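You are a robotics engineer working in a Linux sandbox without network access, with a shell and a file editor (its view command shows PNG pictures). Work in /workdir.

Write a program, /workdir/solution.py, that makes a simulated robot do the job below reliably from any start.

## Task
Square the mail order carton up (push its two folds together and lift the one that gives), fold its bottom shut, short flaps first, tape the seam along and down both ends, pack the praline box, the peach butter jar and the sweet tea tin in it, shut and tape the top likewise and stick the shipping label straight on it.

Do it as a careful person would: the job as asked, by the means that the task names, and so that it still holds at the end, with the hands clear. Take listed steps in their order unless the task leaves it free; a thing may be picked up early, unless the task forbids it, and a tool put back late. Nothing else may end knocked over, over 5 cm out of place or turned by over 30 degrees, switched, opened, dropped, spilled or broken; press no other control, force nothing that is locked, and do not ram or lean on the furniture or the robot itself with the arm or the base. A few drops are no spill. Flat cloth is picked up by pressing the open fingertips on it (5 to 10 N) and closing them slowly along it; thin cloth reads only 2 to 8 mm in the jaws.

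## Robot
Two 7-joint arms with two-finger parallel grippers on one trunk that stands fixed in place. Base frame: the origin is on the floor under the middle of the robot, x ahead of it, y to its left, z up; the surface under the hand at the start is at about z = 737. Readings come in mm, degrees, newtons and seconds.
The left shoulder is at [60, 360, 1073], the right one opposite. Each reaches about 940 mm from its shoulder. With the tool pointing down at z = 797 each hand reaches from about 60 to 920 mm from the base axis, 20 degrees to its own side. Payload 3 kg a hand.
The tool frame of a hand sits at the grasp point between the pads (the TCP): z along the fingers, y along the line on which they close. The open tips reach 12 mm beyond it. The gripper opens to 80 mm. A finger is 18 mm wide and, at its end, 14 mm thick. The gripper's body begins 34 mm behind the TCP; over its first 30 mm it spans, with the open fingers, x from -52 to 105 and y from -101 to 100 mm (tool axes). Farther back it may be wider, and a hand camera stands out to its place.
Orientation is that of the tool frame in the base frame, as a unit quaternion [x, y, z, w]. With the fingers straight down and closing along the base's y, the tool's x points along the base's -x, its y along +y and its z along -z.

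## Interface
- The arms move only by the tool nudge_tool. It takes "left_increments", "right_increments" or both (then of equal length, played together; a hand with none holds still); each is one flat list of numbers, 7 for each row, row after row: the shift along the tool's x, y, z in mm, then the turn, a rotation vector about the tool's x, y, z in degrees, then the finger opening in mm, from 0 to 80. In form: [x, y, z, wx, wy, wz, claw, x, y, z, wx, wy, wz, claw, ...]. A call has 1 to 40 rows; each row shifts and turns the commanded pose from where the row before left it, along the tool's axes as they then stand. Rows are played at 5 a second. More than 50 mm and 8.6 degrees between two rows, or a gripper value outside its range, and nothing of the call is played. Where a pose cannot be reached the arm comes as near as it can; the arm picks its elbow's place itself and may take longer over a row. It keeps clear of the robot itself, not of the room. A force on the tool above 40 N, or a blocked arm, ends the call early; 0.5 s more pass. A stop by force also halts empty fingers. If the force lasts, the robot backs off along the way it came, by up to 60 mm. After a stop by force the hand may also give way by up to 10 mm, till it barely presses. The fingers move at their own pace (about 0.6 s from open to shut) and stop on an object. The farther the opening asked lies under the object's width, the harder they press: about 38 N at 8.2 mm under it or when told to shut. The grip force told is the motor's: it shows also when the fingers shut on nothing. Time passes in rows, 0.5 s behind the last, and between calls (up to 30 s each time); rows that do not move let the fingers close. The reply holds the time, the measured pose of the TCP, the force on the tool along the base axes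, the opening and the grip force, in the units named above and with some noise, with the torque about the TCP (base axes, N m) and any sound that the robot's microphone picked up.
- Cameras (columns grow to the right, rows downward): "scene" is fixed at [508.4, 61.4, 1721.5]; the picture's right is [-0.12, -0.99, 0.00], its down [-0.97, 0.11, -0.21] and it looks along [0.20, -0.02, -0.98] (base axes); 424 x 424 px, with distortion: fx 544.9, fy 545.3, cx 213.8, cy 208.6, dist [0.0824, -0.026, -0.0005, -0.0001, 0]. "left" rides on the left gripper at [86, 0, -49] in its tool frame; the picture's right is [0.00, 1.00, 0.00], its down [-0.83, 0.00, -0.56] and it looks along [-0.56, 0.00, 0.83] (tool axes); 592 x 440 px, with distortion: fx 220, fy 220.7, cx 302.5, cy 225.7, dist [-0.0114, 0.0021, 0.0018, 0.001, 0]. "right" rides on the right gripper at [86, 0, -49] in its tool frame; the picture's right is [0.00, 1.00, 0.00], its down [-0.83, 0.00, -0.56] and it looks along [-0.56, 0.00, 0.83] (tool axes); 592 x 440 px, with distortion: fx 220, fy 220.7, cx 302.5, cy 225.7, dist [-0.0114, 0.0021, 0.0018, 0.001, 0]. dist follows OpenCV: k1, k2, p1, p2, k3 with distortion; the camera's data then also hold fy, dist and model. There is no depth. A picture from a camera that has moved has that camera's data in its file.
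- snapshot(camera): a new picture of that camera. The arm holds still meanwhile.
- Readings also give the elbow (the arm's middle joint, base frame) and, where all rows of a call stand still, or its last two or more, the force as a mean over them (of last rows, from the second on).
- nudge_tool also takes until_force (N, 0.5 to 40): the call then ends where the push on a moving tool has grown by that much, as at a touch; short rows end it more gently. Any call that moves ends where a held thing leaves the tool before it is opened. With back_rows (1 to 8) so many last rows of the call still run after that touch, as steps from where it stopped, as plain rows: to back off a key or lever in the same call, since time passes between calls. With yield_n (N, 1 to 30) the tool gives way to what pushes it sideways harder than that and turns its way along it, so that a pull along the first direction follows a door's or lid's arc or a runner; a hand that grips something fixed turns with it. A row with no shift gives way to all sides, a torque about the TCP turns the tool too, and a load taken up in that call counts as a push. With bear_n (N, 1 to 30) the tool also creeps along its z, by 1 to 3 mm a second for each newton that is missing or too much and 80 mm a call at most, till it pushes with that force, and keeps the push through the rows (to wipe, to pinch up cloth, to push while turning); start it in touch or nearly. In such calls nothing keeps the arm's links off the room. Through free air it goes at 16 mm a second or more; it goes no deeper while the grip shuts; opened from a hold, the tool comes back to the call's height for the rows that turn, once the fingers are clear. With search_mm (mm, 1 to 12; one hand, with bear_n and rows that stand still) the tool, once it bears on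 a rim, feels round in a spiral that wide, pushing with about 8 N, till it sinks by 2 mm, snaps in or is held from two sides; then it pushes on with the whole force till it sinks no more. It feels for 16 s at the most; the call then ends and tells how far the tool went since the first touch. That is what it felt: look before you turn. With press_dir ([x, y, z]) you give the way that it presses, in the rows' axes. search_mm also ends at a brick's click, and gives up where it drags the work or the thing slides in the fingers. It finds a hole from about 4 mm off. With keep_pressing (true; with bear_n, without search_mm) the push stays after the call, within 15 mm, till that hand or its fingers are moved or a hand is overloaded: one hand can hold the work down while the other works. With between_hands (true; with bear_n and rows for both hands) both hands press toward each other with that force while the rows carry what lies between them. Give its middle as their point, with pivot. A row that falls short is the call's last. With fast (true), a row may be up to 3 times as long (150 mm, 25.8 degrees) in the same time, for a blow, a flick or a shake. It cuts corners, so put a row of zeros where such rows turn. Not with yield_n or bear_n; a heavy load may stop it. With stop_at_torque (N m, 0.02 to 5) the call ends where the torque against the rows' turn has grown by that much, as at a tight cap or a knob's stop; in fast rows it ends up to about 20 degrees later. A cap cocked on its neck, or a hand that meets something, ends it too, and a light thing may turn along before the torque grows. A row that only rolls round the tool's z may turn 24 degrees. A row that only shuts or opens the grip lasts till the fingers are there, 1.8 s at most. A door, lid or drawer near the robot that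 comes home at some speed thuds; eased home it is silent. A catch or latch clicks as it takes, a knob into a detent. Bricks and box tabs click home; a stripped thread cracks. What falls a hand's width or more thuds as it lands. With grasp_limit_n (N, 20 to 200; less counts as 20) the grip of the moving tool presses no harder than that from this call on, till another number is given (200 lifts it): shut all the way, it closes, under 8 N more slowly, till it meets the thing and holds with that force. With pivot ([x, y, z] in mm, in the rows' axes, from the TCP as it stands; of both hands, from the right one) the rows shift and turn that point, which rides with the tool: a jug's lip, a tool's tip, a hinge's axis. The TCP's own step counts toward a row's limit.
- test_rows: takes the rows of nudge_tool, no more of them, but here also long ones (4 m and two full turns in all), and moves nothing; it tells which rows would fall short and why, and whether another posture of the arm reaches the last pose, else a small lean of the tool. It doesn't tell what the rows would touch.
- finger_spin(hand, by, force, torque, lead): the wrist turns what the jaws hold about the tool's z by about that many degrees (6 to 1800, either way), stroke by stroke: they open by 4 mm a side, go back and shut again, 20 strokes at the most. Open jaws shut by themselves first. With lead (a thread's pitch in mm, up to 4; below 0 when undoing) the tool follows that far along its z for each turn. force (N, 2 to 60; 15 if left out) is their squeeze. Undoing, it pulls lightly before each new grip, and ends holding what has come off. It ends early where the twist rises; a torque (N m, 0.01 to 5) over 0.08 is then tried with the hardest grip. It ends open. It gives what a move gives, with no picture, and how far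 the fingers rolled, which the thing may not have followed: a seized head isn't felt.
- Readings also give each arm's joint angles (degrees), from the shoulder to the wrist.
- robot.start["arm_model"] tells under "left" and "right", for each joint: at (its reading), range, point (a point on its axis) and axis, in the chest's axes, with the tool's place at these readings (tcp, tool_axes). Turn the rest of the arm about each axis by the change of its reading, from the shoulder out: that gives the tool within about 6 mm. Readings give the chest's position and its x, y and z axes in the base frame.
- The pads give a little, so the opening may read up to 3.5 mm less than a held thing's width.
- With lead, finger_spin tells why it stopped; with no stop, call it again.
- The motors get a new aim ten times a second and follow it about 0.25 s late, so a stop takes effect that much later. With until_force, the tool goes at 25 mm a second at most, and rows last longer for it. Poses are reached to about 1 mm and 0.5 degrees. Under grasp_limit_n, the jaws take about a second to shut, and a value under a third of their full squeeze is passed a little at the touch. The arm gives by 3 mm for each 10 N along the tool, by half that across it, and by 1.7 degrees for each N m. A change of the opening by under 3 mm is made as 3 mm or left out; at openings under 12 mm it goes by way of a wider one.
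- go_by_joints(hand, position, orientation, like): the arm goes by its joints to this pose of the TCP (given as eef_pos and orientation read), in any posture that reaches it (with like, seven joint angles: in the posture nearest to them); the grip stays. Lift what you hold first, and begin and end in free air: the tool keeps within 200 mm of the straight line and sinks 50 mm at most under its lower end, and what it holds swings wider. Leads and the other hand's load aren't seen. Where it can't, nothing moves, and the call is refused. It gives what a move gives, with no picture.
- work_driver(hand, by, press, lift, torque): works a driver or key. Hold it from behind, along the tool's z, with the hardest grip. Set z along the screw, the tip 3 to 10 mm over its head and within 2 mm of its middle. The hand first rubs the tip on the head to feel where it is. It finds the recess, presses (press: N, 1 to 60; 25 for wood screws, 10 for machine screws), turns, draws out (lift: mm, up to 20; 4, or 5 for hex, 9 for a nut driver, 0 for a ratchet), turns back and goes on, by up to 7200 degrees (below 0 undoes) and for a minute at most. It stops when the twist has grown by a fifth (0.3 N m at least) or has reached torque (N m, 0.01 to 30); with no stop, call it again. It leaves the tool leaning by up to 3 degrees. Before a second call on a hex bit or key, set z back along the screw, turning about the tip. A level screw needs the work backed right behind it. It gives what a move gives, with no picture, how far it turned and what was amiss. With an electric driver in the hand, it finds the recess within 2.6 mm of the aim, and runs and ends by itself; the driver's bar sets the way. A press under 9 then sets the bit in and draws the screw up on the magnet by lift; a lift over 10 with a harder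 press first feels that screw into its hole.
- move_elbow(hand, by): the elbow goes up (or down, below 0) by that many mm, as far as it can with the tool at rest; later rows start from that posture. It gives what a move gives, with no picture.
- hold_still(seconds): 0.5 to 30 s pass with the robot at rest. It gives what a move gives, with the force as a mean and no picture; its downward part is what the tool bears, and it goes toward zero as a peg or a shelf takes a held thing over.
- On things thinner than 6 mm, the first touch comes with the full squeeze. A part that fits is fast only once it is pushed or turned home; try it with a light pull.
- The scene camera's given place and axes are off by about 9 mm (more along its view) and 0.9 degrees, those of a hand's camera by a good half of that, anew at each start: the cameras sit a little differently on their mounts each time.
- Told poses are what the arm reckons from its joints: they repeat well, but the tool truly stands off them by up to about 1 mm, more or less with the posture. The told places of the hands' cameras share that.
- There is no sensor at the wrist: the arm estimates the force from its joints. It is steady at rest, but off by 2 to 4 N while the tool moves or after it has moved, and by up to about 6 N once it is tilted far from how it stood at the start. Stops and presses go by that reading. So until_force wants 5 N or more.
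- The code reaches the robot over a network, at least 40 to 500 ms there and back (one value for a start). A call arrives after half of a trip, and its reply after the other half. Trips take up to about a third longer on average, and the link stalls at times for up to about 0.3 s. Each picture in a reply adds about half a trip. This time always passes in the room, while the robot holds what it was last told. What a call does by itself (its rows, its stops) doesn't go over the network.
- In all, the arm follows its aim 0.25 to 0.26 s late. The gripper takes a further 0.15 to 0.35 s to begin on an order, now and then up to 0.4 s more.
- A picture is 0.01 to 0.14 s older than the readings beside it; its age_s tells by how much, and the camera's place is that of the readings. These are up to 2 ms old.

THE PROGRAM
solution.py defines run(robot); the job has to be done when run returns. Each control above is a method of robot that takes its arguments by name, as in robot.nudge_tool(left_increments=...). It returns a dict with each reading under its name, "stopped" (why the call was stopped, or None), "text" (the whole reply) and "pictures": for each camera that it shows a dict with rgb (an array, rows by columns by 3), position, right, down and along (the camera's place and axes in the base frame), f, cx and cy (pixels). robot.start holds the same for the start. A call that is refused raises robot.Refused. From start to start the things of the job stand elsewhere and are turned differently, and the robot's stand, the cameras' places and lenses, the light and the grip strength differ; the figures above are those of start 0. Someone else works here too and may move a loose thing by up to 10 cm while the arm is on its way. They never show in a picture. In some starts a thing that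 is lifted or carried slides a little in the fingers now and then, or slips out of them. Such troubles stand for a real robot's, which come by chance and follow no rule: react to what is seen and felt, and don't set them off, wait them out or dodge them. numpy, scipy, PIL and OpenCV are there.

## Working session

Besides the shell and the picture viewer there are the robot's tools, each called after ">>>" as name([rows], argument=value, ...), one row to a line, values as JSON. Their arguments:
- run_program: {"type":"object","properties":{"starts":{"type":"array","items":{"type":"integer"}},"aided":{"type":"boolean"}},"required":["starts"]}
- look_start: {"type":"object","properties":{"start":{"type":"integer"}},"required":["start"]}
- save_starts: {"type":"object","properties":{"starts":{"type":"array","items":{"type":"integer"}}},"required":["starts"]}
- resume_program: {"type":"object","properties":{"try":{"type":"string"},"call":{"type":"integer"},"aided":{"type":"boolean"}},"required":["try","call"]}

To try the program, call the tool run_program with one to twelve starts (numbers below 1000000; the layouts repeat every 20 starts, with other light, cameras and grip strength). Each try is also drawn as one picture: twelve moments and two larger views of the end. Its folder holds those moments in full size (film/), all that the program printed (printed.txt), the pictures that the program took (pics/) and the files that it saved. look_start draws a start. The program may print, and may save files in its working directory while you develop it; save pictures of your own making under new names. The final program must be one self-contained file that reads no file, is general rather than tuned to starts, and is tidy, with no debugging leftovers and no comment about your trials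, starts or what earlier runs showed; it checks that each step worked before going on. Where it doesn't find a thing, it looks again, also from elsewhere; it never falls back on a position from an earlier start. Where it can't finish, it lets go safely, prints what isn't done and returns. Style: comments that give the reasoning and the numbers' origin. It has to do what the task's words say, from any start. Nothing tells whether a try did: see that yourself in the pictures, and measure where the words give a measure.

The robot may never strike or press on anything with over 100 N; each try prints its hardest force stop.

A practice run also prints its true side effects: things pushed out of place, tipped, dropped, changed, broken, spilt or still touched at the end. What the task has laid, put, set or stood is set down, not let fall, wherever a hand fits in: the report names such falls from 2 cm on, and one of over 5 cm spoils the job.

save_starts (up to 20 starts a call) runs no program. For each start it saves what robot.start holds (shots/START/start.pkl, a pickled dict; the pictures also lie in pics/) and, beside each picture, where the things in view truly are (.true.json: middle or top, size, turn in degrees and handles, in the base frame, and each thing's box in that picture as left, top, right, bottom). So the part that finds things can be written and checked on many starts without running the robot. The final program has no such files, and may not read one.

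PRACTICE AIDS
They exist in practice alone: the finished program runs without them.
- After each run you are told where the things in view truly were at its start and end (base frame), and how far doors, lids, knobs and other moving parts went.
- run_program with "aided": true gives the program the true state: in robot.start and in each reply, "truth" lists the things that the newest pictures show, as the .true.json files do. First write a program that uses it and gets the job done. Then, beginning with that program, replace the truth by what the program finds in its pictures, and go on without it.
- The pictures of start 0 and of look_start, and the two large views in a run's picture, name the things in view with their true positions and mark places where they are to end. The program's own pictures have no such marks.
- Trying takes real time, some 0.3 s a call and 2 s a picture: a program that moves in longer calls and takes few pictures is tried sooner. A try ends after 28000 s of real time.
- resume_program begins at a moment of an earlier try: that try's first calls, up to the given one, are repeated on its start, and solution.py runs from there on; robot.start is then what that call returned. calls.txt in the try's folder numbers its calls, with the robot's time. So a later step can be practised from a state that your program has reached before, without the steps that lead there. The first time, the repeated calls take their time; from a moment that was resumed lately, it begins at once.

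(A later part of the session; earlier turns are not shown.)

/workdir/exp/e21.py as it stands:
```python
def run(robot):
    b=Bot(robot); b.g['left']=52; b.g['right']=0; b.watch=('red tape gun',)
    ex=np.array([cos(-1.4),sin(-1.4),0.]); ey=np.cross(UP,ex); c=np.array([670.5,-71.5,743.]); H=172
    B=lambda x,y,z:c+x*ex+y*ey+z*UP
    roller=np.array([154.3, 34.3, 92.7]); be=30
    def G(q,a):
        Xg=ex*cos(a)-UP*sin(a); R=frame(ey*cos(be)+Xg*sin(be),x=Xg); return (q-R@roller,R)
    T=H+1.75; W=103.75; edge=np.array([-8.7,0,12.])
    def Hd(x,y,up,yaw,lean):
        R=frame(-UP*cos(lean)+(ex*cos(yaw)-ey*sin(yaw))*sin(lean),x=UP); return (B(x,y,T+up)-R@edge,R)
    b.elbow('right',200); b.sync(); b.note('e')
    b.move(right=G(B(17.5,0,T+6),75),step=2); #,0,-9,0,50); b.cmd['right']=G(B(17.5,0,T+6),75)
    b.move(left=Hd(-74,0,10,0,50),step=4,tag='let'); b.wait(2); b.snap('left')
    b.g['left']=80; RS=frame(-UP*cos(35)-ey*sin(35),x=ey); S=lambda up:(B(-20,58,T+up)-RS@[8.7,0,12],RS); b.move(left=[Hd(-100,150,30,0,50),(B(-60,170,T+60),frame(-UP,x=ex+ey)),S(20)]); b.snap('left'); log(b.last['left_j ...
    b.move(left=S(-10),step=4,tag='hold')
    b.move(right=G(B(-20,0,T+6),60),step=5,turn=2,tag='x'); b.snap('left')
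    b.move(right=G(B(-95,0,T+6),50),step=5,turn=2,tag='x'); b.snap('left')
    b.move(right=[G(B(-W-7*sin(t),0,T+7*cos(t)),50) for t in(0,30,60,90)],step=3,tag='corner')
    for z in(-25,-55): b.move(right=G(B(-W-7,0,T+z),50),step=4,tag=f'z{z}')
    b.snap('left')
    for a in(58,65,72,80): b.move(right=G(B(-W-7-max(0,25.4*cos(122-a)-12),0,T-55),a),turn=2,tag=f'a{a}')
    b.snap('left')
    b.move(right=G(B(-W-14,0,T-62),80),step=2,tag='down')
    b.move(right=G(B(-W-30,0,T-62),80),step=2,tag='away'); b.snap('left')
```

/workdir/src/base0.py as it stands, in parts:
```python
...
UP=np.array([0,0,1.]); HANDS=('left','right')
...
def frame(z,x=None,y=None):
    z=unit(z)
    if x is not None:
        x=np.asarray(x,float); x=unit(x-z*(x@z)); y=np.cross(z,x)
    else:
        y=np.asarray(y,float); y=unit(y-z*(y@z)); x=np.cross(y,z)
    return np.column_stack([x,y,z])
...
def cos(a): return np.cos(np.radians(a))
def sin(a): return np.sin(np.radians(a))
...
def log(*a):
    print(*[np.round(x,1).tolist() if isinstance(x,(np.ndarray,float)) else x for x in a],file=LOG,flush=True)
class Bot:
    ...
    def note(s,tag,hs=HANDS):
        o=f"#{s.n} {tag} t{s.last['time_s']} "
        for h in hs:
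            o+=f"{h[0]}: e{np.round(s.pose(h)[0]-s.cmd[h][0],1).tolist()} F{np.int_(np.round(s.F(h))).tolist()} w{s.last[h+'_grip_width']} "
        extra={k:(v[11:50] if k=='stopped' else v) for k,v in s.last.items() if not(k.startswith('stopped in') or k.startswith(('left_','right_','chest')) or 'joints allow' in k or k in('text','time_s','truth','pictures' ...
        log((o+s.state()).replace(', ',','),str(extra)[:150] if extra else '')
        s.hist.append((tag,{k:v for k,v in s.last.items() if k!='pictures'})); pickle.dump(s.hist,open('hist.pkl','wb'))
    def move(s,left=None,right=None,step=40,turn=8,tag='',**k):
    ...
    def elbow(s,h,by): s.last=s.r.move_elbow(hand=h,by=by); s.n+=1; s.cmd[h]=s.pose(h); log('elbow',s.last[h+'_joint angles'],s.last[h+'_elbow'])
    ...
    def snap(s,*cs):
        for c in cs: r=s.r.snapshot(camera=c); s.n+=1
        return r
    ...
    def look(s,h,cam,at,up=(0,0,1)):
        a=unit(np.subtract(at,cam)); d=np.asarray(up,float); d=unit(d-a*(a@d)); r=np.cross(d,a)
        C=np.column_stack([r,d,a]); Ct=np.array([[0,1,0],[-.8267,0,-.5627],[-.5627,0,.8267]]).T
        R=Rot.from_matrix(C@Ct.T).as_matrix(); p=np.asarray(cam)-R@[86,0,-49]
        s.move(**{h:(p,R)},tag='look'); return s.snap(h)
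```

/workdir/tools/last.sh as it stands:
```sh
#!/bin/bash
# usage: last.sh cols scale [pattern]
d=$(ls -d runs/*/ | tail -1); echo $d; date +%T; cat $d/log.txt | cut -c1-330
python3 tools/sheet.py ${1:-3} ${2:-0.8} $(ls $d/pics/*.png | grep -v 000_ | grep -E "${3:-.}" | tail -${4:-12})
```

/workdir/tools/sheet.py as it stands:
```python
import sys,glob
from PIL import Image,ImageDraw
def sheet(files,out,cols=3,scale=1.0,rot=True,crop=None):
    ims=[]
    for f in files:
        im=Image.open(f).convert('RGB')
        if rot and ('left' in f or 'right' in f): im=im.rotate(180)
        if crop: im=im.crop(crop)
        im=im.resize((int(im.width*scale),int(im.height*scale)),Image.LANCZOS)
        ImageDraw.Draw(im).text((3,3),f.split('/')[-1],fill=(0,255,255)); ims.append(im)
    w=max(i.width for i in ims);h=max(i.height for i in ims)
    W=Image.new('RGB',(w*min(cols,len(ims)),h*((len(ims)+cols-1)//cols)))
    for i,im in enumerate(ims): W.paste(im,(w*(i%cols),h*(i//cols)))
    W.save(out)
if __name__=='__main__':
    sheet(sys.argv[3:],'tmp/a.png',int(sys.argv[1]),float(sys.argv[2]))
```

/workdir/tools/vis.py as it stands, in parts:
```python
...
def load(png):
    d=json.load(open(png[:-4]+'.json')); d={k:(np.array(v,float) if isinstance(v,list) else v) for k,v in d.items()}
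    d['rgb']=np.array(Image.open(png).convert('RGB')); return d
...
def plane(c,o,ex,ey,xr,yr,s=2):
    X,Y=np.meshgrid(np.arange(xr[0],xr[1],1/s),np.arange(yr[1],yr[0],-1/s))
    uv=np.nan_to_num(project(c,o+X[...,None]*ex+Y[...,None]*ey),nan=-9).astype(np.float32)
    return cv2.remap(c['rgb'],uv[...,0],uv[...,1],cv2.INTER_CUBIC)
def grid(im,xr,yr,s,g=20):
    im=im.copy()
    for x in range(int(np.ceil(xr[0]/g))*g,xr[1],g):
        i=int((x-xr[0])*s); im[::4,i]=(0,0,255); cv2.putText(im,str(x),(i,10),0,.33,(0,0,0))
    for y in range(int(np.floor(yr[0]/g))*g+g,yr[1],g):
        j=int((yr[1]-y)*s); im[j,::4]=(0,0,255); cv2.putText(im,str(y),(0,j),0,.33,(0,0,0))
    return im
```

>>> resume_program(try="025_start1", call=146, aided=true)

```text
start 1: the program crashed; ended at 307 s after 8 calls; force stops 1, the hardest at 44 N; side effects: mo carton back bottom is still touched; mo gun is still touched; picture: runs/026_start1/film.png
truly, at the start (base frame, mm): mail order carton middle [709.0, -55.0, 744.0], turned -94.0 degrees; praline box middle [729.0, 164.0, 763.0], turned -61.0 degrees; mail order carton inside top [665.0, -52.0, 816.0], turned -94.0 degrees; peach butter jar middle [605.0, -369.0, 776.0], turned -84.0 degrees; sweet tea tin middle [617.0, 191.0, 776.0], turned -99.0 degrees; shipping label middle [832.0, 143.0, 818.0], turned -94.0 degrees; mail order carton back bottom flap middle [615.0, -189.0, 753.0], turned to 0.0 degrees (shut 90.0, open 0.0); mail order carton front bottom flap middle [623.0, -50.0, 744.0], turned to 0.0 degrees (shut 90.0, open 0.0); mail order carton back wall middle [701.0, -195.0, 753.0], turned to 178.0 degrees (shut 90.0, open 0.0); label feeder middle [863.0, 141.0, 780.0], turned -94.0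 degrees; mail order carton left bottom flap middle [629.0, -20.0, 751.0], turned to 0.0 degrees (shut 90.0, open 0.0); mail order carton left wall middle [711.0, -25.0, 751.0], turned to 2.0 degrees (shut 90.0, open 0.0); mail order carton left top flap middle [794.0, -30.0, 751.0], turned to 0.0 degrees (shut 90.0, open 0.0); mail order carton back top flap middle [787.0, -200.0, 753.0], turned to 0.0 degrees (shut 90.0, open 0.0)
truly, at the end (base frame, mm): praline box middle [729.0, 164.0, 763.0], turned -61.0 degrees; sweet tea tin middle [603.0, 195.0, 776.0], turned -100.0 degrees; shipping label middle [832.0, 143.0, 818.0], turned -94.0 degrees; mail order carton back bottom flap middle [672.0, -31.0, 915.0], turned to 90.3 degrees (shut 90.0, open 0.0); red tape gun middle [702.0, -73.0, 1078.0], turned -3.0 degrees; mail order carton back wall middle [673.0, 4.0, 864.0], turned to 90.2 degrees (shut 90.0, open 0.0); mail order carton left bottom flap middle [605.0, -66.0, 911.0], turned to 90.0 degrees (shut 90.0, open 0.0); mail order carton front bottom flap middle [670.0, -103.0, 915.0], turned to 90.3 degrees (shut 90.0, open 0.0); mail order carton right bottom flap middle [737.0, -69.0, 911.0], turned to 90.0 degrees (shut 90.0, open 0.0); mail order carton left wall middle [569.0, -65.0, 864.0], turned to 89.8 degrees (shut 90.0, open 0.0); mail order carton right wall middle [773.0, -70.0, 864.0], turned to 89.8 degrees (shut 90.0, open 0.0); mail order carton back top flap middle [673.0, 4.0, 778.0], turned to 1.5 degrees (shut 90.0, open 0.0); mail order carton left top flap middle [569.0, -65.0, 782.0], turned to -0.0 degrees (shut 90.0, open 0.0); label feeder middle [863.0, 141.0, 780.0], turned -94.0 degrees; carton leaflet middle [1063.0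, -147.0, 875.0], turned -94.0 degrees
truly, parts that move: mail order carton back bottom flap turns from 90 (shut) to 0 (open) degrees: 0 at the start, 0 to 90.4 on the way, 90.3 at the end; mail order carton front bottom flap turns from 90 (shut) to 0 (open) degrees: 0 at the start, 0 to 90.3 on the way, 90.3 at the end; mail order carton back wall turns from 90 (shut) to 0 (open) degrees: 178 at the start, 90.2 to 178 on the way, 90.2 at the end; mail order carton left bottom flap turns from 90 (shut) to 0 (open) degrees: 0 at the start, 0 to 90 on the way, 90 at the end; mail order carton left wall turns from 90 (shut) to 0 (open) degrees: 2 at the start, 2 to 89.8 on the way, 89.8 at the end; mail order carton left top flap turns from 90 (shut) to 0 (open) degrees: 0 at the start, 0 to 0 on the way, -0 at the end; mail order carton back top flap turns from 90 (shut) to 0 (open) degrees: 0 at the start, 0 to 1.7 on the way, 1.5 at the end; mail order carton right bottom flap turns from 90 (shut) to 0 (open) degrees: 89.6 at the start, 86.5 to 90 on the way, 90 at the end
Traceback (most recent call last):
  File "solution.py", line 97, in run
    b.move(left=S(-10),step=4,tag='hold')
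    ~~~~~~^^^^^^^^^^^^^^^^^^^^^^^^^^^^^^^
  File "solution.py", line 62, in move
    if s.last['stopped'] and 'until_force' not in k: raise RuntimeError(s.last['stopped'])
                                                     ^^^^^^^^^^^^^^^^^^^^^^^^^^^^^^^^^^^^^
RuntimeError: stopped in row 8 (left hand): the force on the tool passed its limit at 44 N (the readings are from after the stop); the commanded pose is now the measured one
```

```bash
cd /workdir && tools/last.sh 4 0.65 . 7
```

```text
runs/026_start1/
23:11:22
elbow [-28.8, 17.5, 48.9, 110.0, 63.9, 45.7, -125.2] [219.0, -376.0, 1358.1]
#1 e t293.5 l: e[0.0,0.0,0.0] F[-1,0,24] w52.2 r: e[0.0,0.0,0.0] F[1,-2,6] w22.1 wall 90/90 b[90 90 90 90] t[? 0 1 ?] ton [669,-140,864] y-1 t90 gun [700,-73,1078] y-2 t90 {'right hand out of reach, approached as far as the arm can': 'row 1'}
#2  t294.8 l: e[-0.3,0.2,0.0] F[-2,0,23] w52.2 r: e[-0.1,-0.3,4.8] F[0,-3,16] w22.1 wall 90/90 b[90 90 90 90] t[? 0 1 ?] ton [669,-139,864] y-1 t90 gun [702,-72,1078] y-3 t90 
#3 let t296.2 l: e[-0.1,1.4,-10.2] F[0,-1,4] w52.2 r: e[0.1,-0.4,4.7] F[0,-3,17] w22.1 wall 90/90 b[90 90 90 90] t[? 0 1 ?] ton [669,-139,864] y-1 t90 gun [702,-72,1078] y-3 t90 
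#4 wait t298.9 l: e[-0.1,1.4,-10.2] F[0,-1,4] w52.2 r: e[0.1,-0.4,4.7] F[0,-3,17] w22.1 wall 90/90 b[90 90 90 90] t[? 0 1 ?] ton [669,-139,864] y-1 t90 gun [702,-72,1078] y-3 t90 
#6  t304.2 l: e[-0.1,2.1,-11.7] F[-1,2,0] w80.0 r: e[0.3,-0.4,4.7] F[-1,-4,18] w22.1 wall 90/90 b[90 90 90 90] t[? 0 ? ?] ton [669,-139,864] y-1 t90 gun [702,-72,1078] y-2 t90 
[-3.9, 34.7, 35.7, 103.5, 22.1, 35.2, -83.2]
#8 hold t307.1 l: e[1.2,2.0,10.0] F[-2,2,5] w80.0 r: e[0.5,-0.6,4.8] F[-2,-3,-2] w22.1 wall 90/90 b[90 90 90 90] t[-0 ? ? 2] ton [669,-139,864] y-1 t90 gun [702,-73,1078] y-3 t90 {'stopped': 'row 8 (left hand): the force on the too', 'stops so far': '1, the hardest at 44 N'}
```

View /workdir/tmp/a.png

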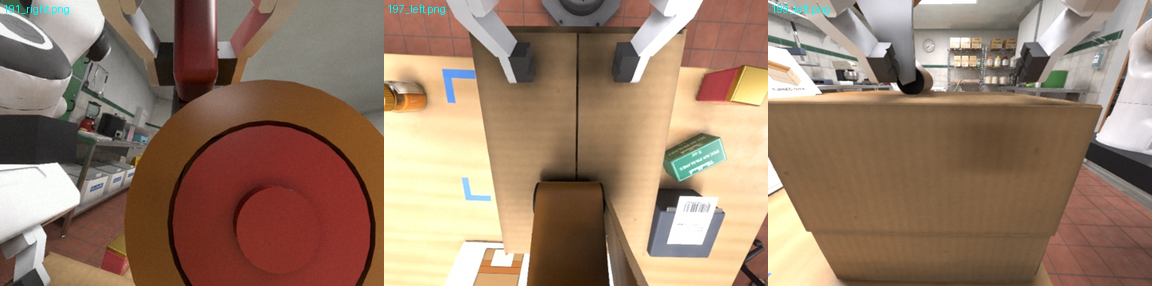

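```bash
cd /workdir && tail -1 runs/026_start1/calls.txt; python - <<'E'
s=open('exp/e21.py').read()
a=s.index("    b.elbow('right'"); e=s.index("    b.move(right=G(B(-20")
s=s[:a]+"""    b.g['left']=80; RS=frame(-UP*cos(35)-ey*sin(35),x=ey); S=lambda up:(B(-20,58,T+up)-RS@[8.7,0,12],RS)
    b.move(left=S(-9),right=G(B(17.5,0,T+7),75),step=2,tag='hold')
"""+s[e:]
open('exp/e22.py','w').write(s)
E
cat src/base0.py exp/e22.py > solution.py
```

```text
154 307.1 s nudge_tool
```

>>> resume_program(try="026_start1", call=154, aided=true)

```text
start 1: the program crashed; ended at 326 s after 8 calls; force stops 2, the hardest at 49 N; side effects: mo carton back bottom is still touched; mo gun is still touched; picture: runs/027_start1/film.png
truly, at the start (base frame, mm): mail order carton middle [709.0, -55.0, 744.0], turned -94.0 degrees; praline box middle [729.0, 164.0, 763.0], turned -61.0 degrees; mail order carton inside top [665.0, -52.0, 816.0], turned -94.0 degrees; peach butter jar middle [605.0, -369.0, 776.0], turned -84.0 degrees; sweet tea tin middle [617.0, 191.0, 776.0], turned -99.0 degrees; shipping label middle [832.0, 143.0, 818.0], turned -94.0 degrees; mail order carton back bottom flap middle [615.0, -189.0, 753.0], turned to 0.0 degrees (shut 90.0, open 0.0); mail order carton front bottom flap middle [623.0, -50.0, 744.0], turned to 0.0 degrees (shut 90.0, open 0.0); mail order carton back wall middle [701.0, -195.0, 753.0], turned to 178.0 degrees (shut 90.0, open 0.0); label feeder middle [863.0, 141.0, 780.0], turned -94.0 degrees; mail order carton left bottom flap middle [629.0, -20.0, 751.0], turned to 0.0 degrees (shut 90.0, open 0.0); mail order carton left wall middle [711.0, -25.0, 751.0], turned to 2.0 degrees (shut 90.0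, open 0.0); mail order carton left top flap middle [794.0, -30.0, 751.0], turned to 0.0 degrees (shut 90.0, open 0.0); mail order carton back top flap middle [787.0, -200.0, 753.0], turned to 0.0 degrees (shut 90.0, open 0.0)
truly, at the end (base frame, mm): mail order carton middle [671.0, -140.0, 864.0], turned -1.0 degrees; praline box middle [729.0, 164.0, 763.0], turned -61.0 degrees; mail order carton inside top [672.0, -68.0, 909.0], turned -1.0 degrees; peach butter jar middle [605.0, -369.0, 776.0], turned -84.0 degrees; shipping label middle [832.0, 143.0, 818.0], turned -94.0 degrees; mail order carton back bottom flap middle [673.0, -32.0, 915.0], turned to 90.3 degrees (shut 90.0, open 0.0); red tape gun middle [502.0, -66.0, 1025.0], turned -2.0 degrees; mail order carton back wall middle [674.0, 4.0, 864.0], turned to 90.2 degrees (shut 90.0, open 0.0); mail order carton left bottom flap middle [606.0, -66.0, 911.0], turned to 90.0 degrees (shut 90.0, open 0.0); mail order carton front bottom flap middle [671.0, -104.0, 915.0], turned to 90.3 degrees (shut 90.0, open 0.0); mail order carton right bottom flap middle [738.0, -69.0, 911.0], turned to 90.0 degrees (shut 90.0, open 0.0); mail order carton left wall middle [570.0, -65.0, 864.0], turned to 89.8 degrees (shut 90.0, open 0.0); mail order carton right wall middle [774.0, -70.0, 864.0], turned to 89.8 degrees (shut 90.0, open 0.0); mail order carton back top flap middle [674.0, 4.0, 778.0], turned to 0.7 degrees (shut 90.0, open 0.0); label feeder middle [863.0, 141.0, 780.0], turned -94.0 degrees; carton leaflet middle [1063.0, -147.0, 875.0], turned -94.0 degrees
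truly, parts that move: mail order carton back bottom flap turns from 90 (shut) to 0 (open) degrees: 0 at the start, 0 to 90.4 on the way, 90.3 at the end; mail order carton front bottom flap turns from 90 (shut) to 0 (open) degrees: 0 at the start, 0 to 90.3 on the way, 90.3 at the end; mail order carton back wall turns from 90 (shut) to 0 (open) degrees: 178 at the start, 90.2 to 178 on the way, 90.2 at the end; mail order carton left bottom flap turns from 90 (shut) to 0 (open) degrees: 0 at the start, 0 to 90 on the way, 90 at the end; mail order carton left wall turns from 90 (shut) to 0 (open) degrees: 2 at the start, 2 to 89.8 on the way, 89.8 at the end; mail order carton left top flap turns from 90 (shut) to 0 (open) degrees: 0 at the start, 0 to 0 on the way, 0 at the end; mail order carton back top flap turns from 90 (shut) to 0 (open) degrees: 0 at the start, -0.1 to 0.7 on the way, 0.7 at the end; mail order carton right bottom flap turns from 90 (shut) to 0 (open) degrees: 90 at the start, 90 to 90 on the way, 90 at the end
Traceback (most recent call last):
  File "solution.py", line 98, in run
    for z in(-25,-55): b.move(right=G(B(-W-7,0,T+z),50),step=4,tag=f'z{z}')
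                       ~~~~~~^^^^^^^^^^^^^^^^^^^^^^^^^^^^^^^^^^^^^^^^^^^^^^
  File "solution.py", line 62, in move
    if s.last['stopped'] and 'until_force' not in k: raise RuntimeError(s.last['stopped'])
                                                     ^^^^^^^^^^^^^^^^^^^^^^^^^^^^^^^^^^^^^
RuntimeError: stopped in row 8 (right hand): the force on the tool passed its limit at 49 N (the readings are from after the stop); the commanded pose is now the measured one
```

```bash
cd /workdir && tools/last.sh 3 0.8 . 5
```

```text
runs/027_start1/
23:16:48
#1 hold t308.8 l: e[1.1,0.8,8.7] F[-4,4,22] w80.0 r: e[-0.2,-0.7,3.7] F[-2,-5,8] w22.1 wall 90/90 b[90 90 90 90] t[? 0 ? ?] ton [669,-140,864] y-1 t90 gun [702,-73,1078] y-3 t90 {'stops so far': '1, the hardest at 44 N'}
#2 x t313.1 l: e[1.1,0.3,8.8] F[-3,1,22] w80.0 r: e[-0.6,-0.2,0.8] F[0,-2,2] w22.4 wall 90/90 b[90 90 90 90] t[? 0 ? ?] ton [669,-141,864] y-1 t90 gun [626,-70,1074] y-3 t90 {'heard': 'rip, rip', 'stops so far': '1, the hardest at 44 N'}
#4 x t318.3 l: e[1.1,0.4,8.8] F[-4,2,23] w80.0 r: e[-0.8,0.4,-0.1] F[-1,-3,0] w22.4 wall 90/90 b[90 90 90 90] t[? ? ? -0] gun [524,-67,1066] y-2 t90 {'heard': 'rip, rip, rip', 'stops so far': '1, the hardest at 44 N'}
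#6 corner t321.1 l: e[1.1,0.3,8.8] F[-3,2,22] w80.0 r: e[-1.6,0.7,-1.6] F[-5,-2,-2] w22.1 wall 90/90 b[90 90 90 90] t[? ? ? -0] gun [507,-66,1056] y-2 t90 {'heard': 'rip', 'stops so far': '1, the hardest at 44 N'}
#7 z-25 t323.2 l: e[1.1,0.3,8.8] F[-3,2,22] w80.0 r: e[-0.9,0.8,-1.5] F[-3,-2,-5] w22.1 wall 90/90 b[90 90 90 90] t[? ? ? -0] gun [507,-66,1031] y-2 t90 {'stops so far': '1, the hardest at 44 N'}
#8 z-55 t325.6 l: e[2.5,1.4,9.0] F[0,2,6] w80.0 r: e[-1.5,1.4,15.2] F[-4,-4,-3] w22.1 wall 90/90 b[90 90 90 90] t[? ? ? 1] gun [502,-66,1025] y-2 t90 {'stopped': 'row 8 (right hand): the force on the to', 'heard': 'snap, rip, snap, rip, snap', 'stops so far': '2, the hardest at 49 N'}
```

View /workdir/tmp/a.png

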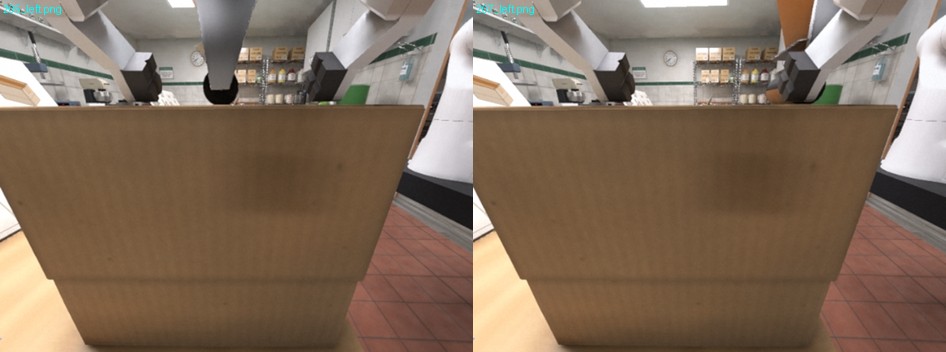

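```bash
cd /workdir && cat > tmp/p.py <<'E'
import sys; sys.path.insert(0,'tools')
from vis import *
ims=[]
for f,y in (('027_start1/pics/205',-42),('027_start1/pics/207',-42),('027_start1/pics/207',-92)):
    c=load(f'runs/{f}_left.png'); xr=(-60,60); yr=(-20,70)
    ims.append(grid(plane(c,np.array([650 if '205' in f else 575,y,917]),np.array([1.,0,0]),np.array([0,0,1.]),xr,yr,4),xr,yr,4,10))
a=np.hstack(ims); b=np.array(Image.open('runs/027_start1/film.png').convert('RGB'))[600:]
Image.fromarray(np.vstack([a,np.pad(b,((0,0),(0,a.shape[1]-b.shape[1]),(0,0)))])).save('tmp/a.png')
E
python tmp/p.py; tail -9 runs/027_start1/calls.txt
```

```text
154 307.1 s nudge_tool
155 308.8 s nudge_tool
156 313.1 s nudge_tool
157 313.3 s snapshot
158 318.3 s nudge_tool
159 318.5 s snapshot
160 321.1 s nudge_tool
161 323.2 s nudge_tool
162 325.6 s nudge_tool
```

View /workdir/tmp/a.png

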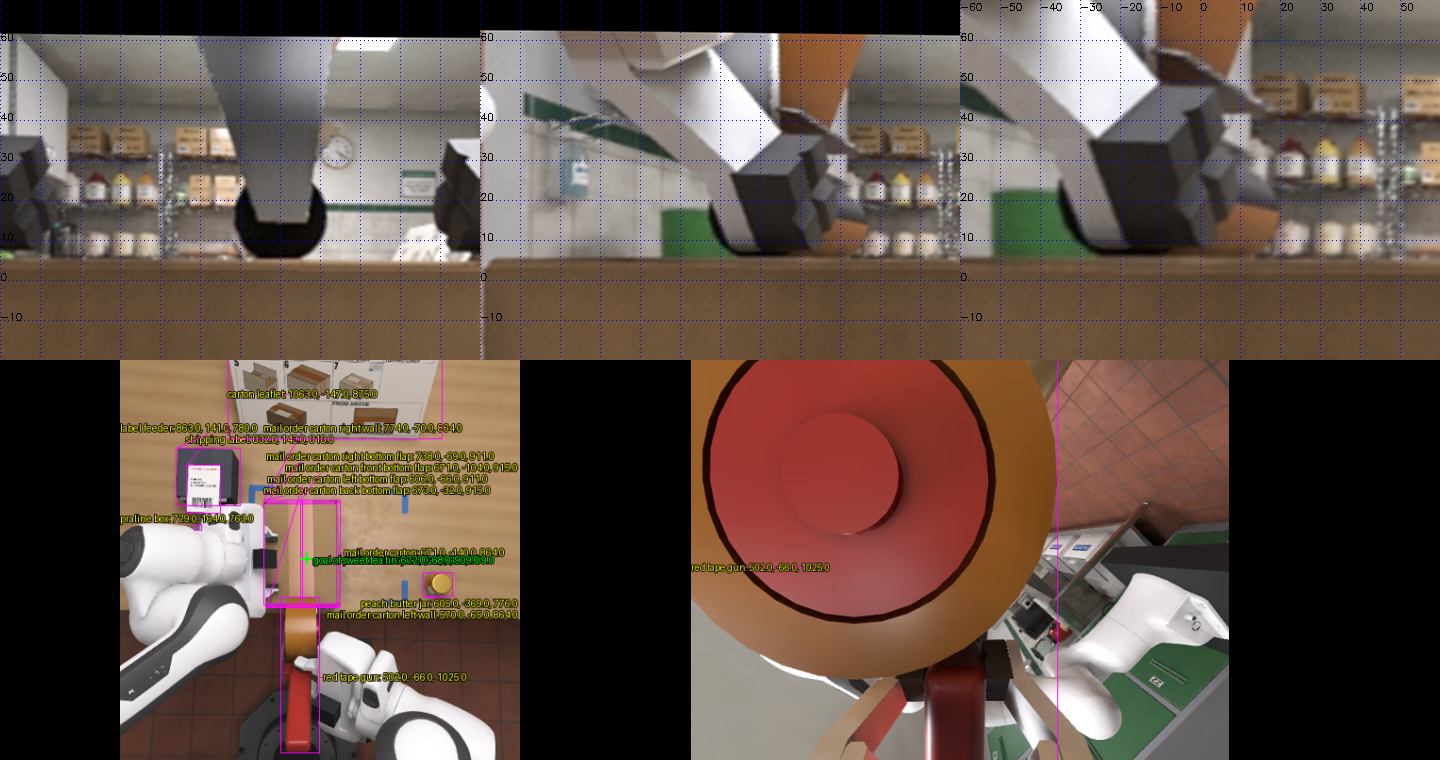

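```bash
cd /workdir && python -c "
import pickle
for g,r in pickle.load(open('runs/027_start1/hist.pkl','rb')): print(g,r['right_joint angles'],r['right_elbow'])"
python - <<'E'
s=open('exp/e22.py').read()
a=s.index("    b.move(left=S(-9)")
s=s[:a]+"""    b.cmd['left']=S(-9); b.cmd['right']=G(B(-95,0,T+6),50)
    b.move(right=G(B(-98,0,T+3),38),turn=2,tag='a')
    b.move(right=[G(B(-W-6*sin(t),0,T+3*cos(t)),38) for t in(0,30,60,90)],step=3,tag='corner')
    for z in(-20,-35,-55,-75): b.move(right=G(B(-W-6,0,T+z),38),step=4,tag=f'z{z}')
    log(b.last['right_joint angles'])
    for a in(45,50,55,60,65):
        b.move(right=G(B(-W-6-max(0,26*cos(116-a)-12),0,T-75),a),turn=2,tag=f'a{a}')
        if 'snap' in str(b.last.get('heard')): break
    b.move(right=G(B(-W-30,0,T-75),a),step=3,tag='away')
    b.move(right=G(B(-W-60,0,T-60),a),step=5,tag='away')
    b.move(right=[G(B(-W-60,0,T+40),a),G(B(-W,-250,T+60),a)],left=S(100),tag='away')
    b.snap('scene'); b.look('left',B(-260,60,T+60),B(-100,0,T-40)); b.look('left',B(0,0,T+200),B(0,0,T),up=ex); b.look('left',B(200,100,T+130),B(100,0,T-30),up=UP)
"""
open('exp/e23.py','w').write(s)
E
cat src/base0.py exp/e23.py > solution.py;  V=1 python tools/mock.py 027_start1 159
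```

```text
hold [-28.1, 17.9, 48.4, 109.4, 62.6, 45.5, -123.6] [221.0, -376.0, 1357.0]
x [-32.6, -2.0, 52.6, 128.6, 91.2, 46.1, -153.3] [128.1, -326.1, 1390.9]
x [-25.0, -25.8, 48.7, 148.4, 112.1, 55.4, -166.7] [6.0, -267.1, 1381.0]
corner [-23.0, -27.9, 47.9, 150.9, 112.6, 56.1, -165.0] [-7.0, -265.1, 1378.1]
z-25 [-24.2, -24.0, 50.1, 151.3, 115.2, 54.8, -170.4] [13.1, -268.8, 1383.1]
z-55 [-25.9, -22.1, 52.0, 151.9, 118.2, 55.5, -175.8] [24.1, -270.2, 1385.1]
1 a [-4, 36, 36, 104, 22, 33, -84] [-18, -28, 47, 156, 126, 55, -187] 
2 corner [-4, 36, 36, 104, 22, 33, -84] [-14, -29, 45, 158, 127, 54, -187] 
3 z-20 [-4, 36, 36, 104, 22, 33, -84] [-14, -25, 45, 158, 129, 54, -192] 
4 z-35 [-4, 36, 36, 104, 22, 33, -84] [-15, -22, 46, 158, 131, 54, -196] 
5 z-55 [-4, 36, 36, 104, 22, 33, -84] [-18, -18, 48, 158, 133, 54, -200] 
6 z-75 [-4, 36, 36, 104, 22, 33, -84] [-22, -14, 52, 157, 134, 55, -205] 
7 a45 [-4, 36, 36, 104, 22, 33, -84] [-20, -13, 48, 154, 126, 51, -193] 
8 a50 [-4, 36, 36, 104, 22, 33, -84] [-18, -11, 45, 151, 120, 49, -185] 
9 a55 [-4, 36, 36, 104, 22, 33, -84] [-16, -9, 42, 148, 114, 48, -177] 
10 a60 [-4, 36, 36, 104, 22, 33, -84] [-14, -7, 39, 145, 107, 47, -169] 
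11 a65 [-4, 36, 36, 104, 22, 33, -84] [-12, -5, 35, 142, 101, 47, -161] 
12 away [-4, 36, 36, 104, 22, 33, -84] [-6, -8, 30, 145, 103, 47, -161] 
13 away [-4, 36, 36, 104, 22, 33, -84] [1, -15, 26, 150, 104, 47, -159] 
14 away [0, 24, 31, 101, 28, 45, -82] [-12, -20, -4, 139, 65, 77, -146] 
16 look [48, 8, -6, 131, -25, 18, 43] [-12, -20, -4, 139, 65, 77, -146] 
18 look [72, 84, 93, 42, -147, 158, -20] [-12, -20, -4, 139, 65, 77, -146] {'left MOCK short': 'row 7 564mm 113deg'}
20 look [24, 85, 164, 27, -156, 110, -106] [-12, -20, -4, 139, 65, 77, -146] {'left MOCK short': 'row 17 119mm 13deg'}
mock done 33
```

```bash
cd /workdir && python - <<'E'
s=open('exp/e23.py').read()
a=s.index("b.look('left',B(0,0,T+200)")
s=s[:a]+"""b.move(left=[(B(-50,100,T+100),frame(-UP,x=ey)),(B(-30,0,T+110),frame(-UP+.4*ex,x=ex))]); b.snap('left'); b.move(left=(B(120,0,T+25),frame(-UP+.3*ex,x=ex))); b.snap('left')
"""
s=s.replace('-55,-75','-55,-70').replace('T-75','T-70')
open('exp/e23.py','w').write(s)
E
cat src/base0.py exp/e23.py > solution.py;  python tools/mock.py 027_start1 159
```

```text
6 z-70 [-4, 36, 36, 104, 22, 33, -84] [-21, -15, 51, 157, 134, 55, -204] 
mock done 33
```

>>> resume_program(try="027_start1", call=159, aided=true)

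```text
start 1: the program crashed; ended at 326 s after 4 calls; force stops 2, the hardest at 47 N; side effects: mo carton back bottom is still touched; mo gun is still touched; picture: runs/028_start1/film.png
truly, at the start (base frame, mm): mail order carton middle [709.0, -55.0, 744.0], turned -94.0 degrees; praline box middle [729.0, 164.0, 763.0], turned -61.0 degrees; mail order carton inside top [665.0, -52.0, 816.0], turned -94.0 degrees; peach butter jar middle [605.0, -369.0, 776.0], turned -84.0 degrees; sweet tea tin middle [617.0, 191.0, 776.0], turned -99.0 degrees; shipping label middle [832.0, 143.0, 818.0], turned -94.0 degrees; mail order carton back bottom flap middle [615.0, -189.0, 753.0], turned to 0.0 degrees (shut 90.0, open 0.0); mail order carton front bottom flap middle [623.0, -50.0, 744.0], turned to 0.0 degrees (shut 90.0, open 0.0); mail order carton back wall middle [701.0, -195.0, 753.0], turned to 178.0 degrees (shut 90.0, open 0.0); label feeder middle [863.0, 141.0, 780.0], turned -94.0 degrees; mail order carton left bottom flap middle [629.0, -20.0, 751.0], turned to 0.0 degrees (shut 90.0, open 0.0); mail order carton left wall middle [711.0, -25.0, 751.0], turned to 2.0 degrees (shut 90.0, open 0.0); mail order carton left top flap middle [794.0, -30.0, 751.0], turned to 0.0 degrees (shut 90.0, open 0.0); mail order carton back top flap middle [787.0, -200.0, 753.0], turned to 0.0 degrees (shut 90.0, open 0.0)
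truly, at the end (base frame, mm): mail order carton middle [677.0, -139.0, 864.0], turned -1.0 degrees; mail order carton inside top [678.0, -67.0, 909.0], turned -1.0 degrees; peach butter jar middle [605.0, -369.0, 776.0], turned -84.0 degrees; sweet tea tin middle [603.0, 195.0, 776.0], turned -100.0 degrees; shipping label middle [832.0, 143.0, 818.0], turned -94.0 degrees; mail order carton back bottom flap middle [679.0, -31.0, 915.0], turned to 90.3 degrees (shut 90.0, open 0.0); red tape gun middle [469.0, -64.0, 1026.0], turned -1.0 degrees; mail order carton back wall middle [679.0, 4.0, 864.0], turned to 90.2 degrees (shut 90.0, open 0.0); mail order carton left bottom flap middle [612.0, -67.0, 911.0], turned to 90.0 degrees (shut 90.0, open 0.0); mail order carton front bottom flap middle [678.0, -104.0, 915.0], turned to 90.3 degrees (shut 90.0, open 0.0); mail order carton right bottom flap middle [744.0, -68.0, 911.0], turned to 90.0 degrees (shut 90.0, open 0.0); mail order carton left wall middle [576.0, -66.0, 864.0], turned to 89.8 degrees (shut 90.0, open 0.0); mail order carton right wall middle [780.0, -68.0, 864.0], turned to 89.8 degrees (shut 90.0, open 0.0); mail order carton back top flap middle [679.0, 4.0, 778.0], turned to 0.7 degrees (shut 90.0, open 0.0); label feeder middle [863.0, 141.0, 780.0], turned -94.0 degrees; carton leaflet middle [1063.0, -147.0, 875.0], turned -94.0 degrees
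truly, parts that move: mail order carton back bottom flap turns from 90 (shut) to 0 (open) degrees: 0 at the start, 0 to 90.3 on the way, 90.3 at the end; mail order carton front bottom flap turns from 90 (shut) to 0 (open) degrees: 0 at the start, 0 to 90.3 on the way, 90.3 at the end; mail order carton back wall turns from 90 (shut) to 0 (open) degrees: 178 at the start, 90.2 to 178 on the way, 90.2 at the end; mail order carton left bottom flap turns from 90 (shut) to 0 (open) degrees: 0 at the start, 0 to 90 on the way, 90 at the end; mail order carton left wall turns from 90 (shut) to 0 (open) degrees: 2 at the start, 2 to 89.8 on the way, 89.8 at the end; mail order carton left top flap turns from 90 (shut) to 0 (open) degrees: 0 at the start, 0 to 0 on the way, -0 at the end; mail order carton back top flap turns from 90 (shut) to 0 (open) degrees: 0 at the start, -0.1 to 1.5 on the way, 0.7 at the end; mail order carton right bottom flap turns from 90 (shut) to 0 (open) degrees: 90 at the start, 90 to 90 on the way, 90 at the end
Traceback (most recent call last):
  File "solution.py", line 97, in run
    for z in(-20,-35,-55,-70): b.move(right=G(B(-W-6,0,T+z),38),step=4,tag=f'z{z}')
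                               ~~~~~~^^^^^^^^^^^^^^^^^^^^^^^^^^^^^^^^^^^^^^^^^^^^^^
  File "solution.py", line 62, in move
    if s.last['stopped'] and 'until_force' not in k: raise RuntimeError(s.last['stopped'])
                                                     ^^^^^^^^^^^^^^^^^^^^^^^^^^^^^^^^^^^^^
RuntimeError: stopped in row 4 (right hand): the force on the tool passed its limit at 47 N (the readings are from after the stop); the commanded pose is now the measured one
```

```bash
cd /workdir && tools/last.sh 2 1 . 4 | sed "s/, 'stops so far.*//; s/{'stops so far.*//; s/wall 90.90 b.90 90 90 90.//"
```

```text
runs/028_start1/
23:18:59
#1 a t320.5 l: e[0.9,0.1,8.7] F[-3,2,22] w80.0 r: e[0.1,0.2,0.1] F[-1,-2,0] w22.4  t[? ? ? -0] gun [494,-67,1050] y-2 t90 
#2 corner t322.4 l: e[0.9,0.1,8.7] F[-3,2,22] w80.0 r: e[-1.1,0.3,1.2] F[-3,-4,4] w22.4  t[? ? ? -0] gun [481,-66,1048] y-2 t90 
#3 z-20 t324.1 l: e[3.5,1.2,8.5] F[2,3,20] w80.0 r: e[-4.8,1.6,5.3] F[-22,-5,22] w23.0  t[? ? ? 1] gun [471,-64,1038] y-1 t90 
#4 z-35 t325.6 l: e[5.7,1.8,8.9] F[-2,1,6] w80.0 r: e[-5.5,1.8,10.3] F[-1,-5,-6] w22.7  t[? ? ? 1] gun [470,-64,1025] y-1 t90 {'stopped': 'row 4 (right hand): the force on the to'
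```

View /workdir/tmp/a.png

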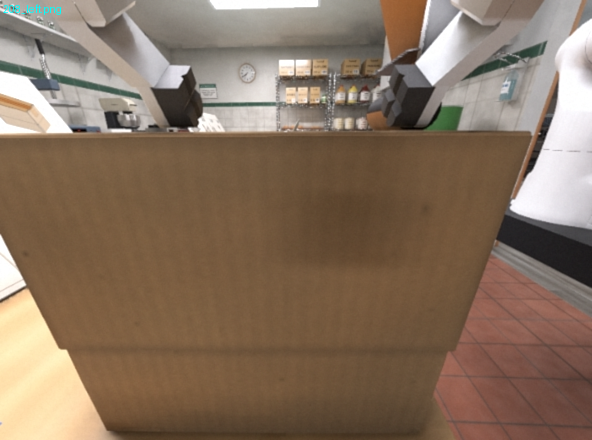

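```bash
cd /workdir && python - <<'E'
s=open('exp/e23.py').read()
a=s.index("    b.move(right=G(B(-98,0,T+3),38)"); e=s.index("    log(b.last['right_joint")
s=s[:a]+"""    b.move(right=G(B(-98,0,T+9),38),turn=2,tag='a')
    b.move(right=[G(B(-W-10,0,T+9),38),G(B(-W-15,0,T),38),G(B(-W-14,0,T-10),38)],step=3,tag='corner')
    for z in(-13,-35,-55,-70): b.move(right=G(B(-W-9,0,T+z),38),step=4,tag=f'z{z}')
"""+s[e:]
s=s.replace('-W-6-max','-W-9-max')
open('exp/e23.py','w').write(s)
s=open('src/base0.py').read()
s=s.replace("k in('text',","k in('stops so far','text',")
open('src/base0.py','w').write(s)
E
cat src/base0.py exp/e23.py > solution.py
```

```text
(no output)
```

>>> resume_program(try="027_start1", call=159, aided=true)

```text
start 1: the program ran to its end; ended at 355 s after 21 calls; force stops 0; side effects: mo gun is still touched; picture: runs/029_start1/film.png
truly, at the start (base frame, mm): mail order carton middle [709.0, -55.0, 744.0], turned -94.0 degrees; praline box middle [729.0, 164.0, 763.0], turned -61.0 degrees; mail order carton inside top [665.0, -52.0, 816.0], turned -94.0 degrees; peach butter jar middle [605.0, -369.0, 776.0], turned -84.0 degrees; sweet tea tin middle [617.0, 191.0, 776.0], turned -99.0 degrees; shipping label middle [832.0, 143.0, 818.0], turned -94.0 degrees; mail order carton back bottom flap middle [615.0, -189.0, 753.0], turned to 0.0 degrees (shut 90.0, open 0.0); mail order carton front bottom flap middle [623.0, -50.0, 744.0], turned to 0.0 degrees (shut 90.0, open 0.0); mail order carton back wall middle [701.0, -195.0, 753.0], turned to 178.0 degrees (shut 90.0, open 0.0); label feeder middle [863.0, 141.0, 780.0], turned -94.0 degrees; mail order carton left bottom flap middle [629.0, -20.0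, 751.0], turned to 0.0 degrees (shut 90.0, open 0.0); mail order carton left wall middle [711.0, -25.0, 751.0], turned to 2.0 degrees (shut 90.0, open 0.0); mail order carton left top flap middle [794.0, -30.0, 751.0], turned to 0.0 degrees (shut 90.0, open 0.0); mail order carton back top flap middle [787.0, -200.0, 753.0], turned to 0.0 degrees (shut 90.0, open 0.0)
truly, at the end (base frame, mm): mail order carton middle [670.0, -140.0, 864.0], turned -1.0 degrees; praline box middle [729.0, 164.0, 763.0], turned -61.0 degrees; mail order carton inside top [671.0, -69.0, 909.0], turned -1.0 degrees; peach butter jar middle [605.0, -369.0, 776.0], turned -84.0 degrees; sweet tea tin middle [603.0, 195.0, 776.0], turned -100.0 degrees; shipping label middle [832.0, 143.0, 818.0], turned -94.0 degrees; mail order carton right bottom flap middle [738.0, -70.0, 911.0], turned to 90.0 degrees (shut 90.0, open 0.0); red tape gun middle [547.0, -318.0, 1127.0], turned -2.0 degrees; mail order carton right wall middle [773.0, -70.0, 864.0], turned to 89.8 degrees (shut 90.0, open 0.0); mail order carton front bottom flap middle [671.0, -105.0, 915.0], turned to 90.3 degrees (shut 90.0, open 0.0); mail order carton back bottom flap middle [672.0, -32.0, 915.0], turned to 90.3 degrees (shut 90.0, open 0.0); mail order carton right top flap middle [773.0, -71.0, 782.0], turned to 0.0 degrees (shut 90.0, open 0.0); mail order carton back wall middle [673.0, 3.0, 864.0], turned to 90.2 degrees (shut 90.0, open 0.0); mail order carton left bottom flap middle [605.0, -67.0, 911.0], turned to 90.0 degrees (shut 90.0, open 0.0); mail order carton left wall middle [570.0, -66.0, 864.0], turned to 89.8 degrees (shut 90.0, open 0.0); label feeder middle [863.0, 141.0, 780.0], turned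 -94.0 degrees
truly, parts that move: mail order carton back bottom flap turns from 90 (shut) to 0 (open) degrees: 0 at the start, 0 to 90.3 on the way, 90.3 at the end; mail order carton front bottom flap turns from 90 (shut) to 0 (open) degrees: 0 at the start, 0 to 90.3 on the way, 90.3 at the end; mail order carton back wall turns from 90 (shut) to 0 (open) degrees: 178 at the start, 90.2 to 178 on the way, 90.2 at the end; mail order carton left bottom flap turns from 90 (shut) to 0 (open) degrees: 0 at the start, 0 to 90 on the way, 90 at the end; mail order carton left wall turns from 90 (shut) to 0 (open) degrees: 2 at the start, 2 to 89.8 on the way, 89.8 at the end; mail order carton left top flap turns from 90 (shut) to 0 (open) degrees: 0 at the start, 0 to 0 on the way, -0 at the end; mail order carton back top flap turns from 90 (shut) to 0 (open) degrees: 0 at the start, -0.1 to 0.9 on the way, 0.5 at the end; mail order carton right bottom flap turns from 90 (shut) to 0 (open) degrees: 90 at the start, 90 to 90 on the way, 90 at the end
```

```bash
cd /workdir && tools/last.sh 2 1 . 4 | sed "s/wall 90.90 b.90 90 90 90.//"
```

```text
runs/029_start1/
23:22:16
#1 a t320.5 l: e[1.0,0.3,8.6] F[-4,2,22] w80.0 r: e[-0.5,0.2,-0.3] F[-1,-2,-2] w22.1  t[? ? ? -0] ton [669,-141,864] y-1 t90 gun [493,-67,1054] y-2 t90 
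#2 corner t324.0 l: e[1.0,0.3,8.6] F[-3,2,22] w80.0 r: e[0.6,0.9,-1.6] F[-2,-4,-4] w22.1  t[? ? ? -0] ton [669,-141,864] y-1 t90 gun [474,-66,1033] y-2 t90 
#3 z-13 t325.1 l: e[1.0,0.3,8.6] F[-3,1,22] w80.0 r: e[-1.2,0.7,-1.7] F[-5,-2,-5] w22.1  t[? ? ? -0] ton [669,-141,864] y-1 t90 gun [477,-65,1029] y-2 t90 
#4 z-35 t327.0 l: e[1.1,0.3,8.6] F[-3,2,22] w80.0 r: e[-0.3,0.7,-0.9] F[-3,-2,-4] w22.1  t[? ? ? -0] ton [669,-141,864] y-1 t90 gun [478,-66,1007] y-2 t90 
#5 z-55 t328.7 l: e[1.1,0.3,8.6] F[-4,2,23] w80.0 r: e[0.1,0.0,-1.5] F[-4,-4,-5] w22.4  t[? ? ? -0] ton [669,-141,864] y-1 t90 gun [478,-66,987] y-2 t90 
#6 z-70 t330.2 l: e[1.1,0.3,8.6] F[-4,2,23] w80.0 r: e[-0.1,0.8,-1.8] F[-3,-3,-5] w22.4  t[? ? ? -0] ton [669,-141,864] y-1 t90 gun [478,-65,972] y-2 t90 
[-28.0, -18.9, 58.8, 158.2, 134.3, 57.6, -199.8]
#7 a45 t331.7 l: e[1.1,0.3,8.6] F[-4,2,23] w80.0 r: e[-0.2,0.6,-1.6] F[-4,-4,-6] w22.4  t[? ? ? -0] ton [669,-141,864] y-1 t90 gun [494,-66,981] y-2 t90 
#8 a50 t333.0 l: e[2.4,0.7,8.4] F[0,1,22] w80.0 r: e[-3.8,1.1,-0.6] F[-14,-3,-1] w22.4  t[? ? ? 0] ton [670,-141,864] y-1 t90 gun [502,-66,986] y-2 t90 
#9 a55 t334.4 l: e[3.1,1.0,8.7] F[2,1,21] w80.0 r: e[-4.3,1.6,1.7] F[-20,-2,6] w23.7  t[? ? ? 1] ton [671,-140,864] y-1 t90 gun [512,-65,991] y-1 t90 
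#10 a60 t335.6 l: e[3.1,1.1,8.7] F[2,1,21] w80.0 r: e[-4.7,1.8,3.4] F[-19,-4,11] w25.0  t[? ? ? 1] ton [671,-140,864] y-1 t90 gun [521,-65,995] y0 t91 
#11 a65 t337.0 l: e[3.1,1.3,8.7] F[3,1,20] w80.0 r: e[-4.5,1.6,5.4] F[-22,-4,19] w25.6  t[? ? ? 1] ton [671,-140,864] y-1 t90 gun [531,-65,1000] y1 t91 
#12 away t338.9 l: e[3.1,0.9,8.7] F[1,1,22] w80.0 r: e[0.2,-0.0,-1.5] F[-2,-3,-3] w23.7  t[? ? ? 1] ton [671,-140,864] y-1 t90 gun [521,-68,995] y-3 t91 
#13 away t341.0 l: e[3.1,0.7,8.7] F[1,0,22] w80.0 r: e[-0.4,0.4,-1.4] F[0,-2,-4] w22.1  t[? ? ? 0] ton [671,-140,864] y-1 t90 gun [493,-66,1007] y-2 t90 
#14 away t344.4 l: e[0.7,0.2,-1.5] F[-1,2,1] w80.0 r: e[-0.5,0.7,-0.8] F[0,-4,-6] w22.1  t[? ? ? 0] ton [670,-140,864] y-1 t90 gun [547,-318,1127] y-2 t90 {'heard': 'snap'}
#16 look t347.2 l: e[0.8,0.3,-1.6] F[1,-2,0] w80.0 r: e[-0.5,0.8,-0.9] F[-2,-3,-6] w22.1  t[? ? ? 0] ton [670,-140,864] y-1 t90 gun [547,-318,1127] y-2 t90 
#18  t352.7 l: e[0.8,0.9,-1.3] F[0,0,0] w80.0 r: e[-0.5,0.7,-0.9] F[0,-4,-5] w22.1  t[-0 ? ? 0] ton [670,-140,864] y-1 t90 gun [547,-318,1127] y-2 t90 
#20  t354.9 l: e[-0.6,-0.8,-0.8] F[1,0,0] w80.0 r: e[-0.5,0.5,-1.0] F[0,-3,-5] w22.1  t[? ? ? ?] ton [670,-140,864] y-1 t90 gun [547,-318,1127] y-2 t90 
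```

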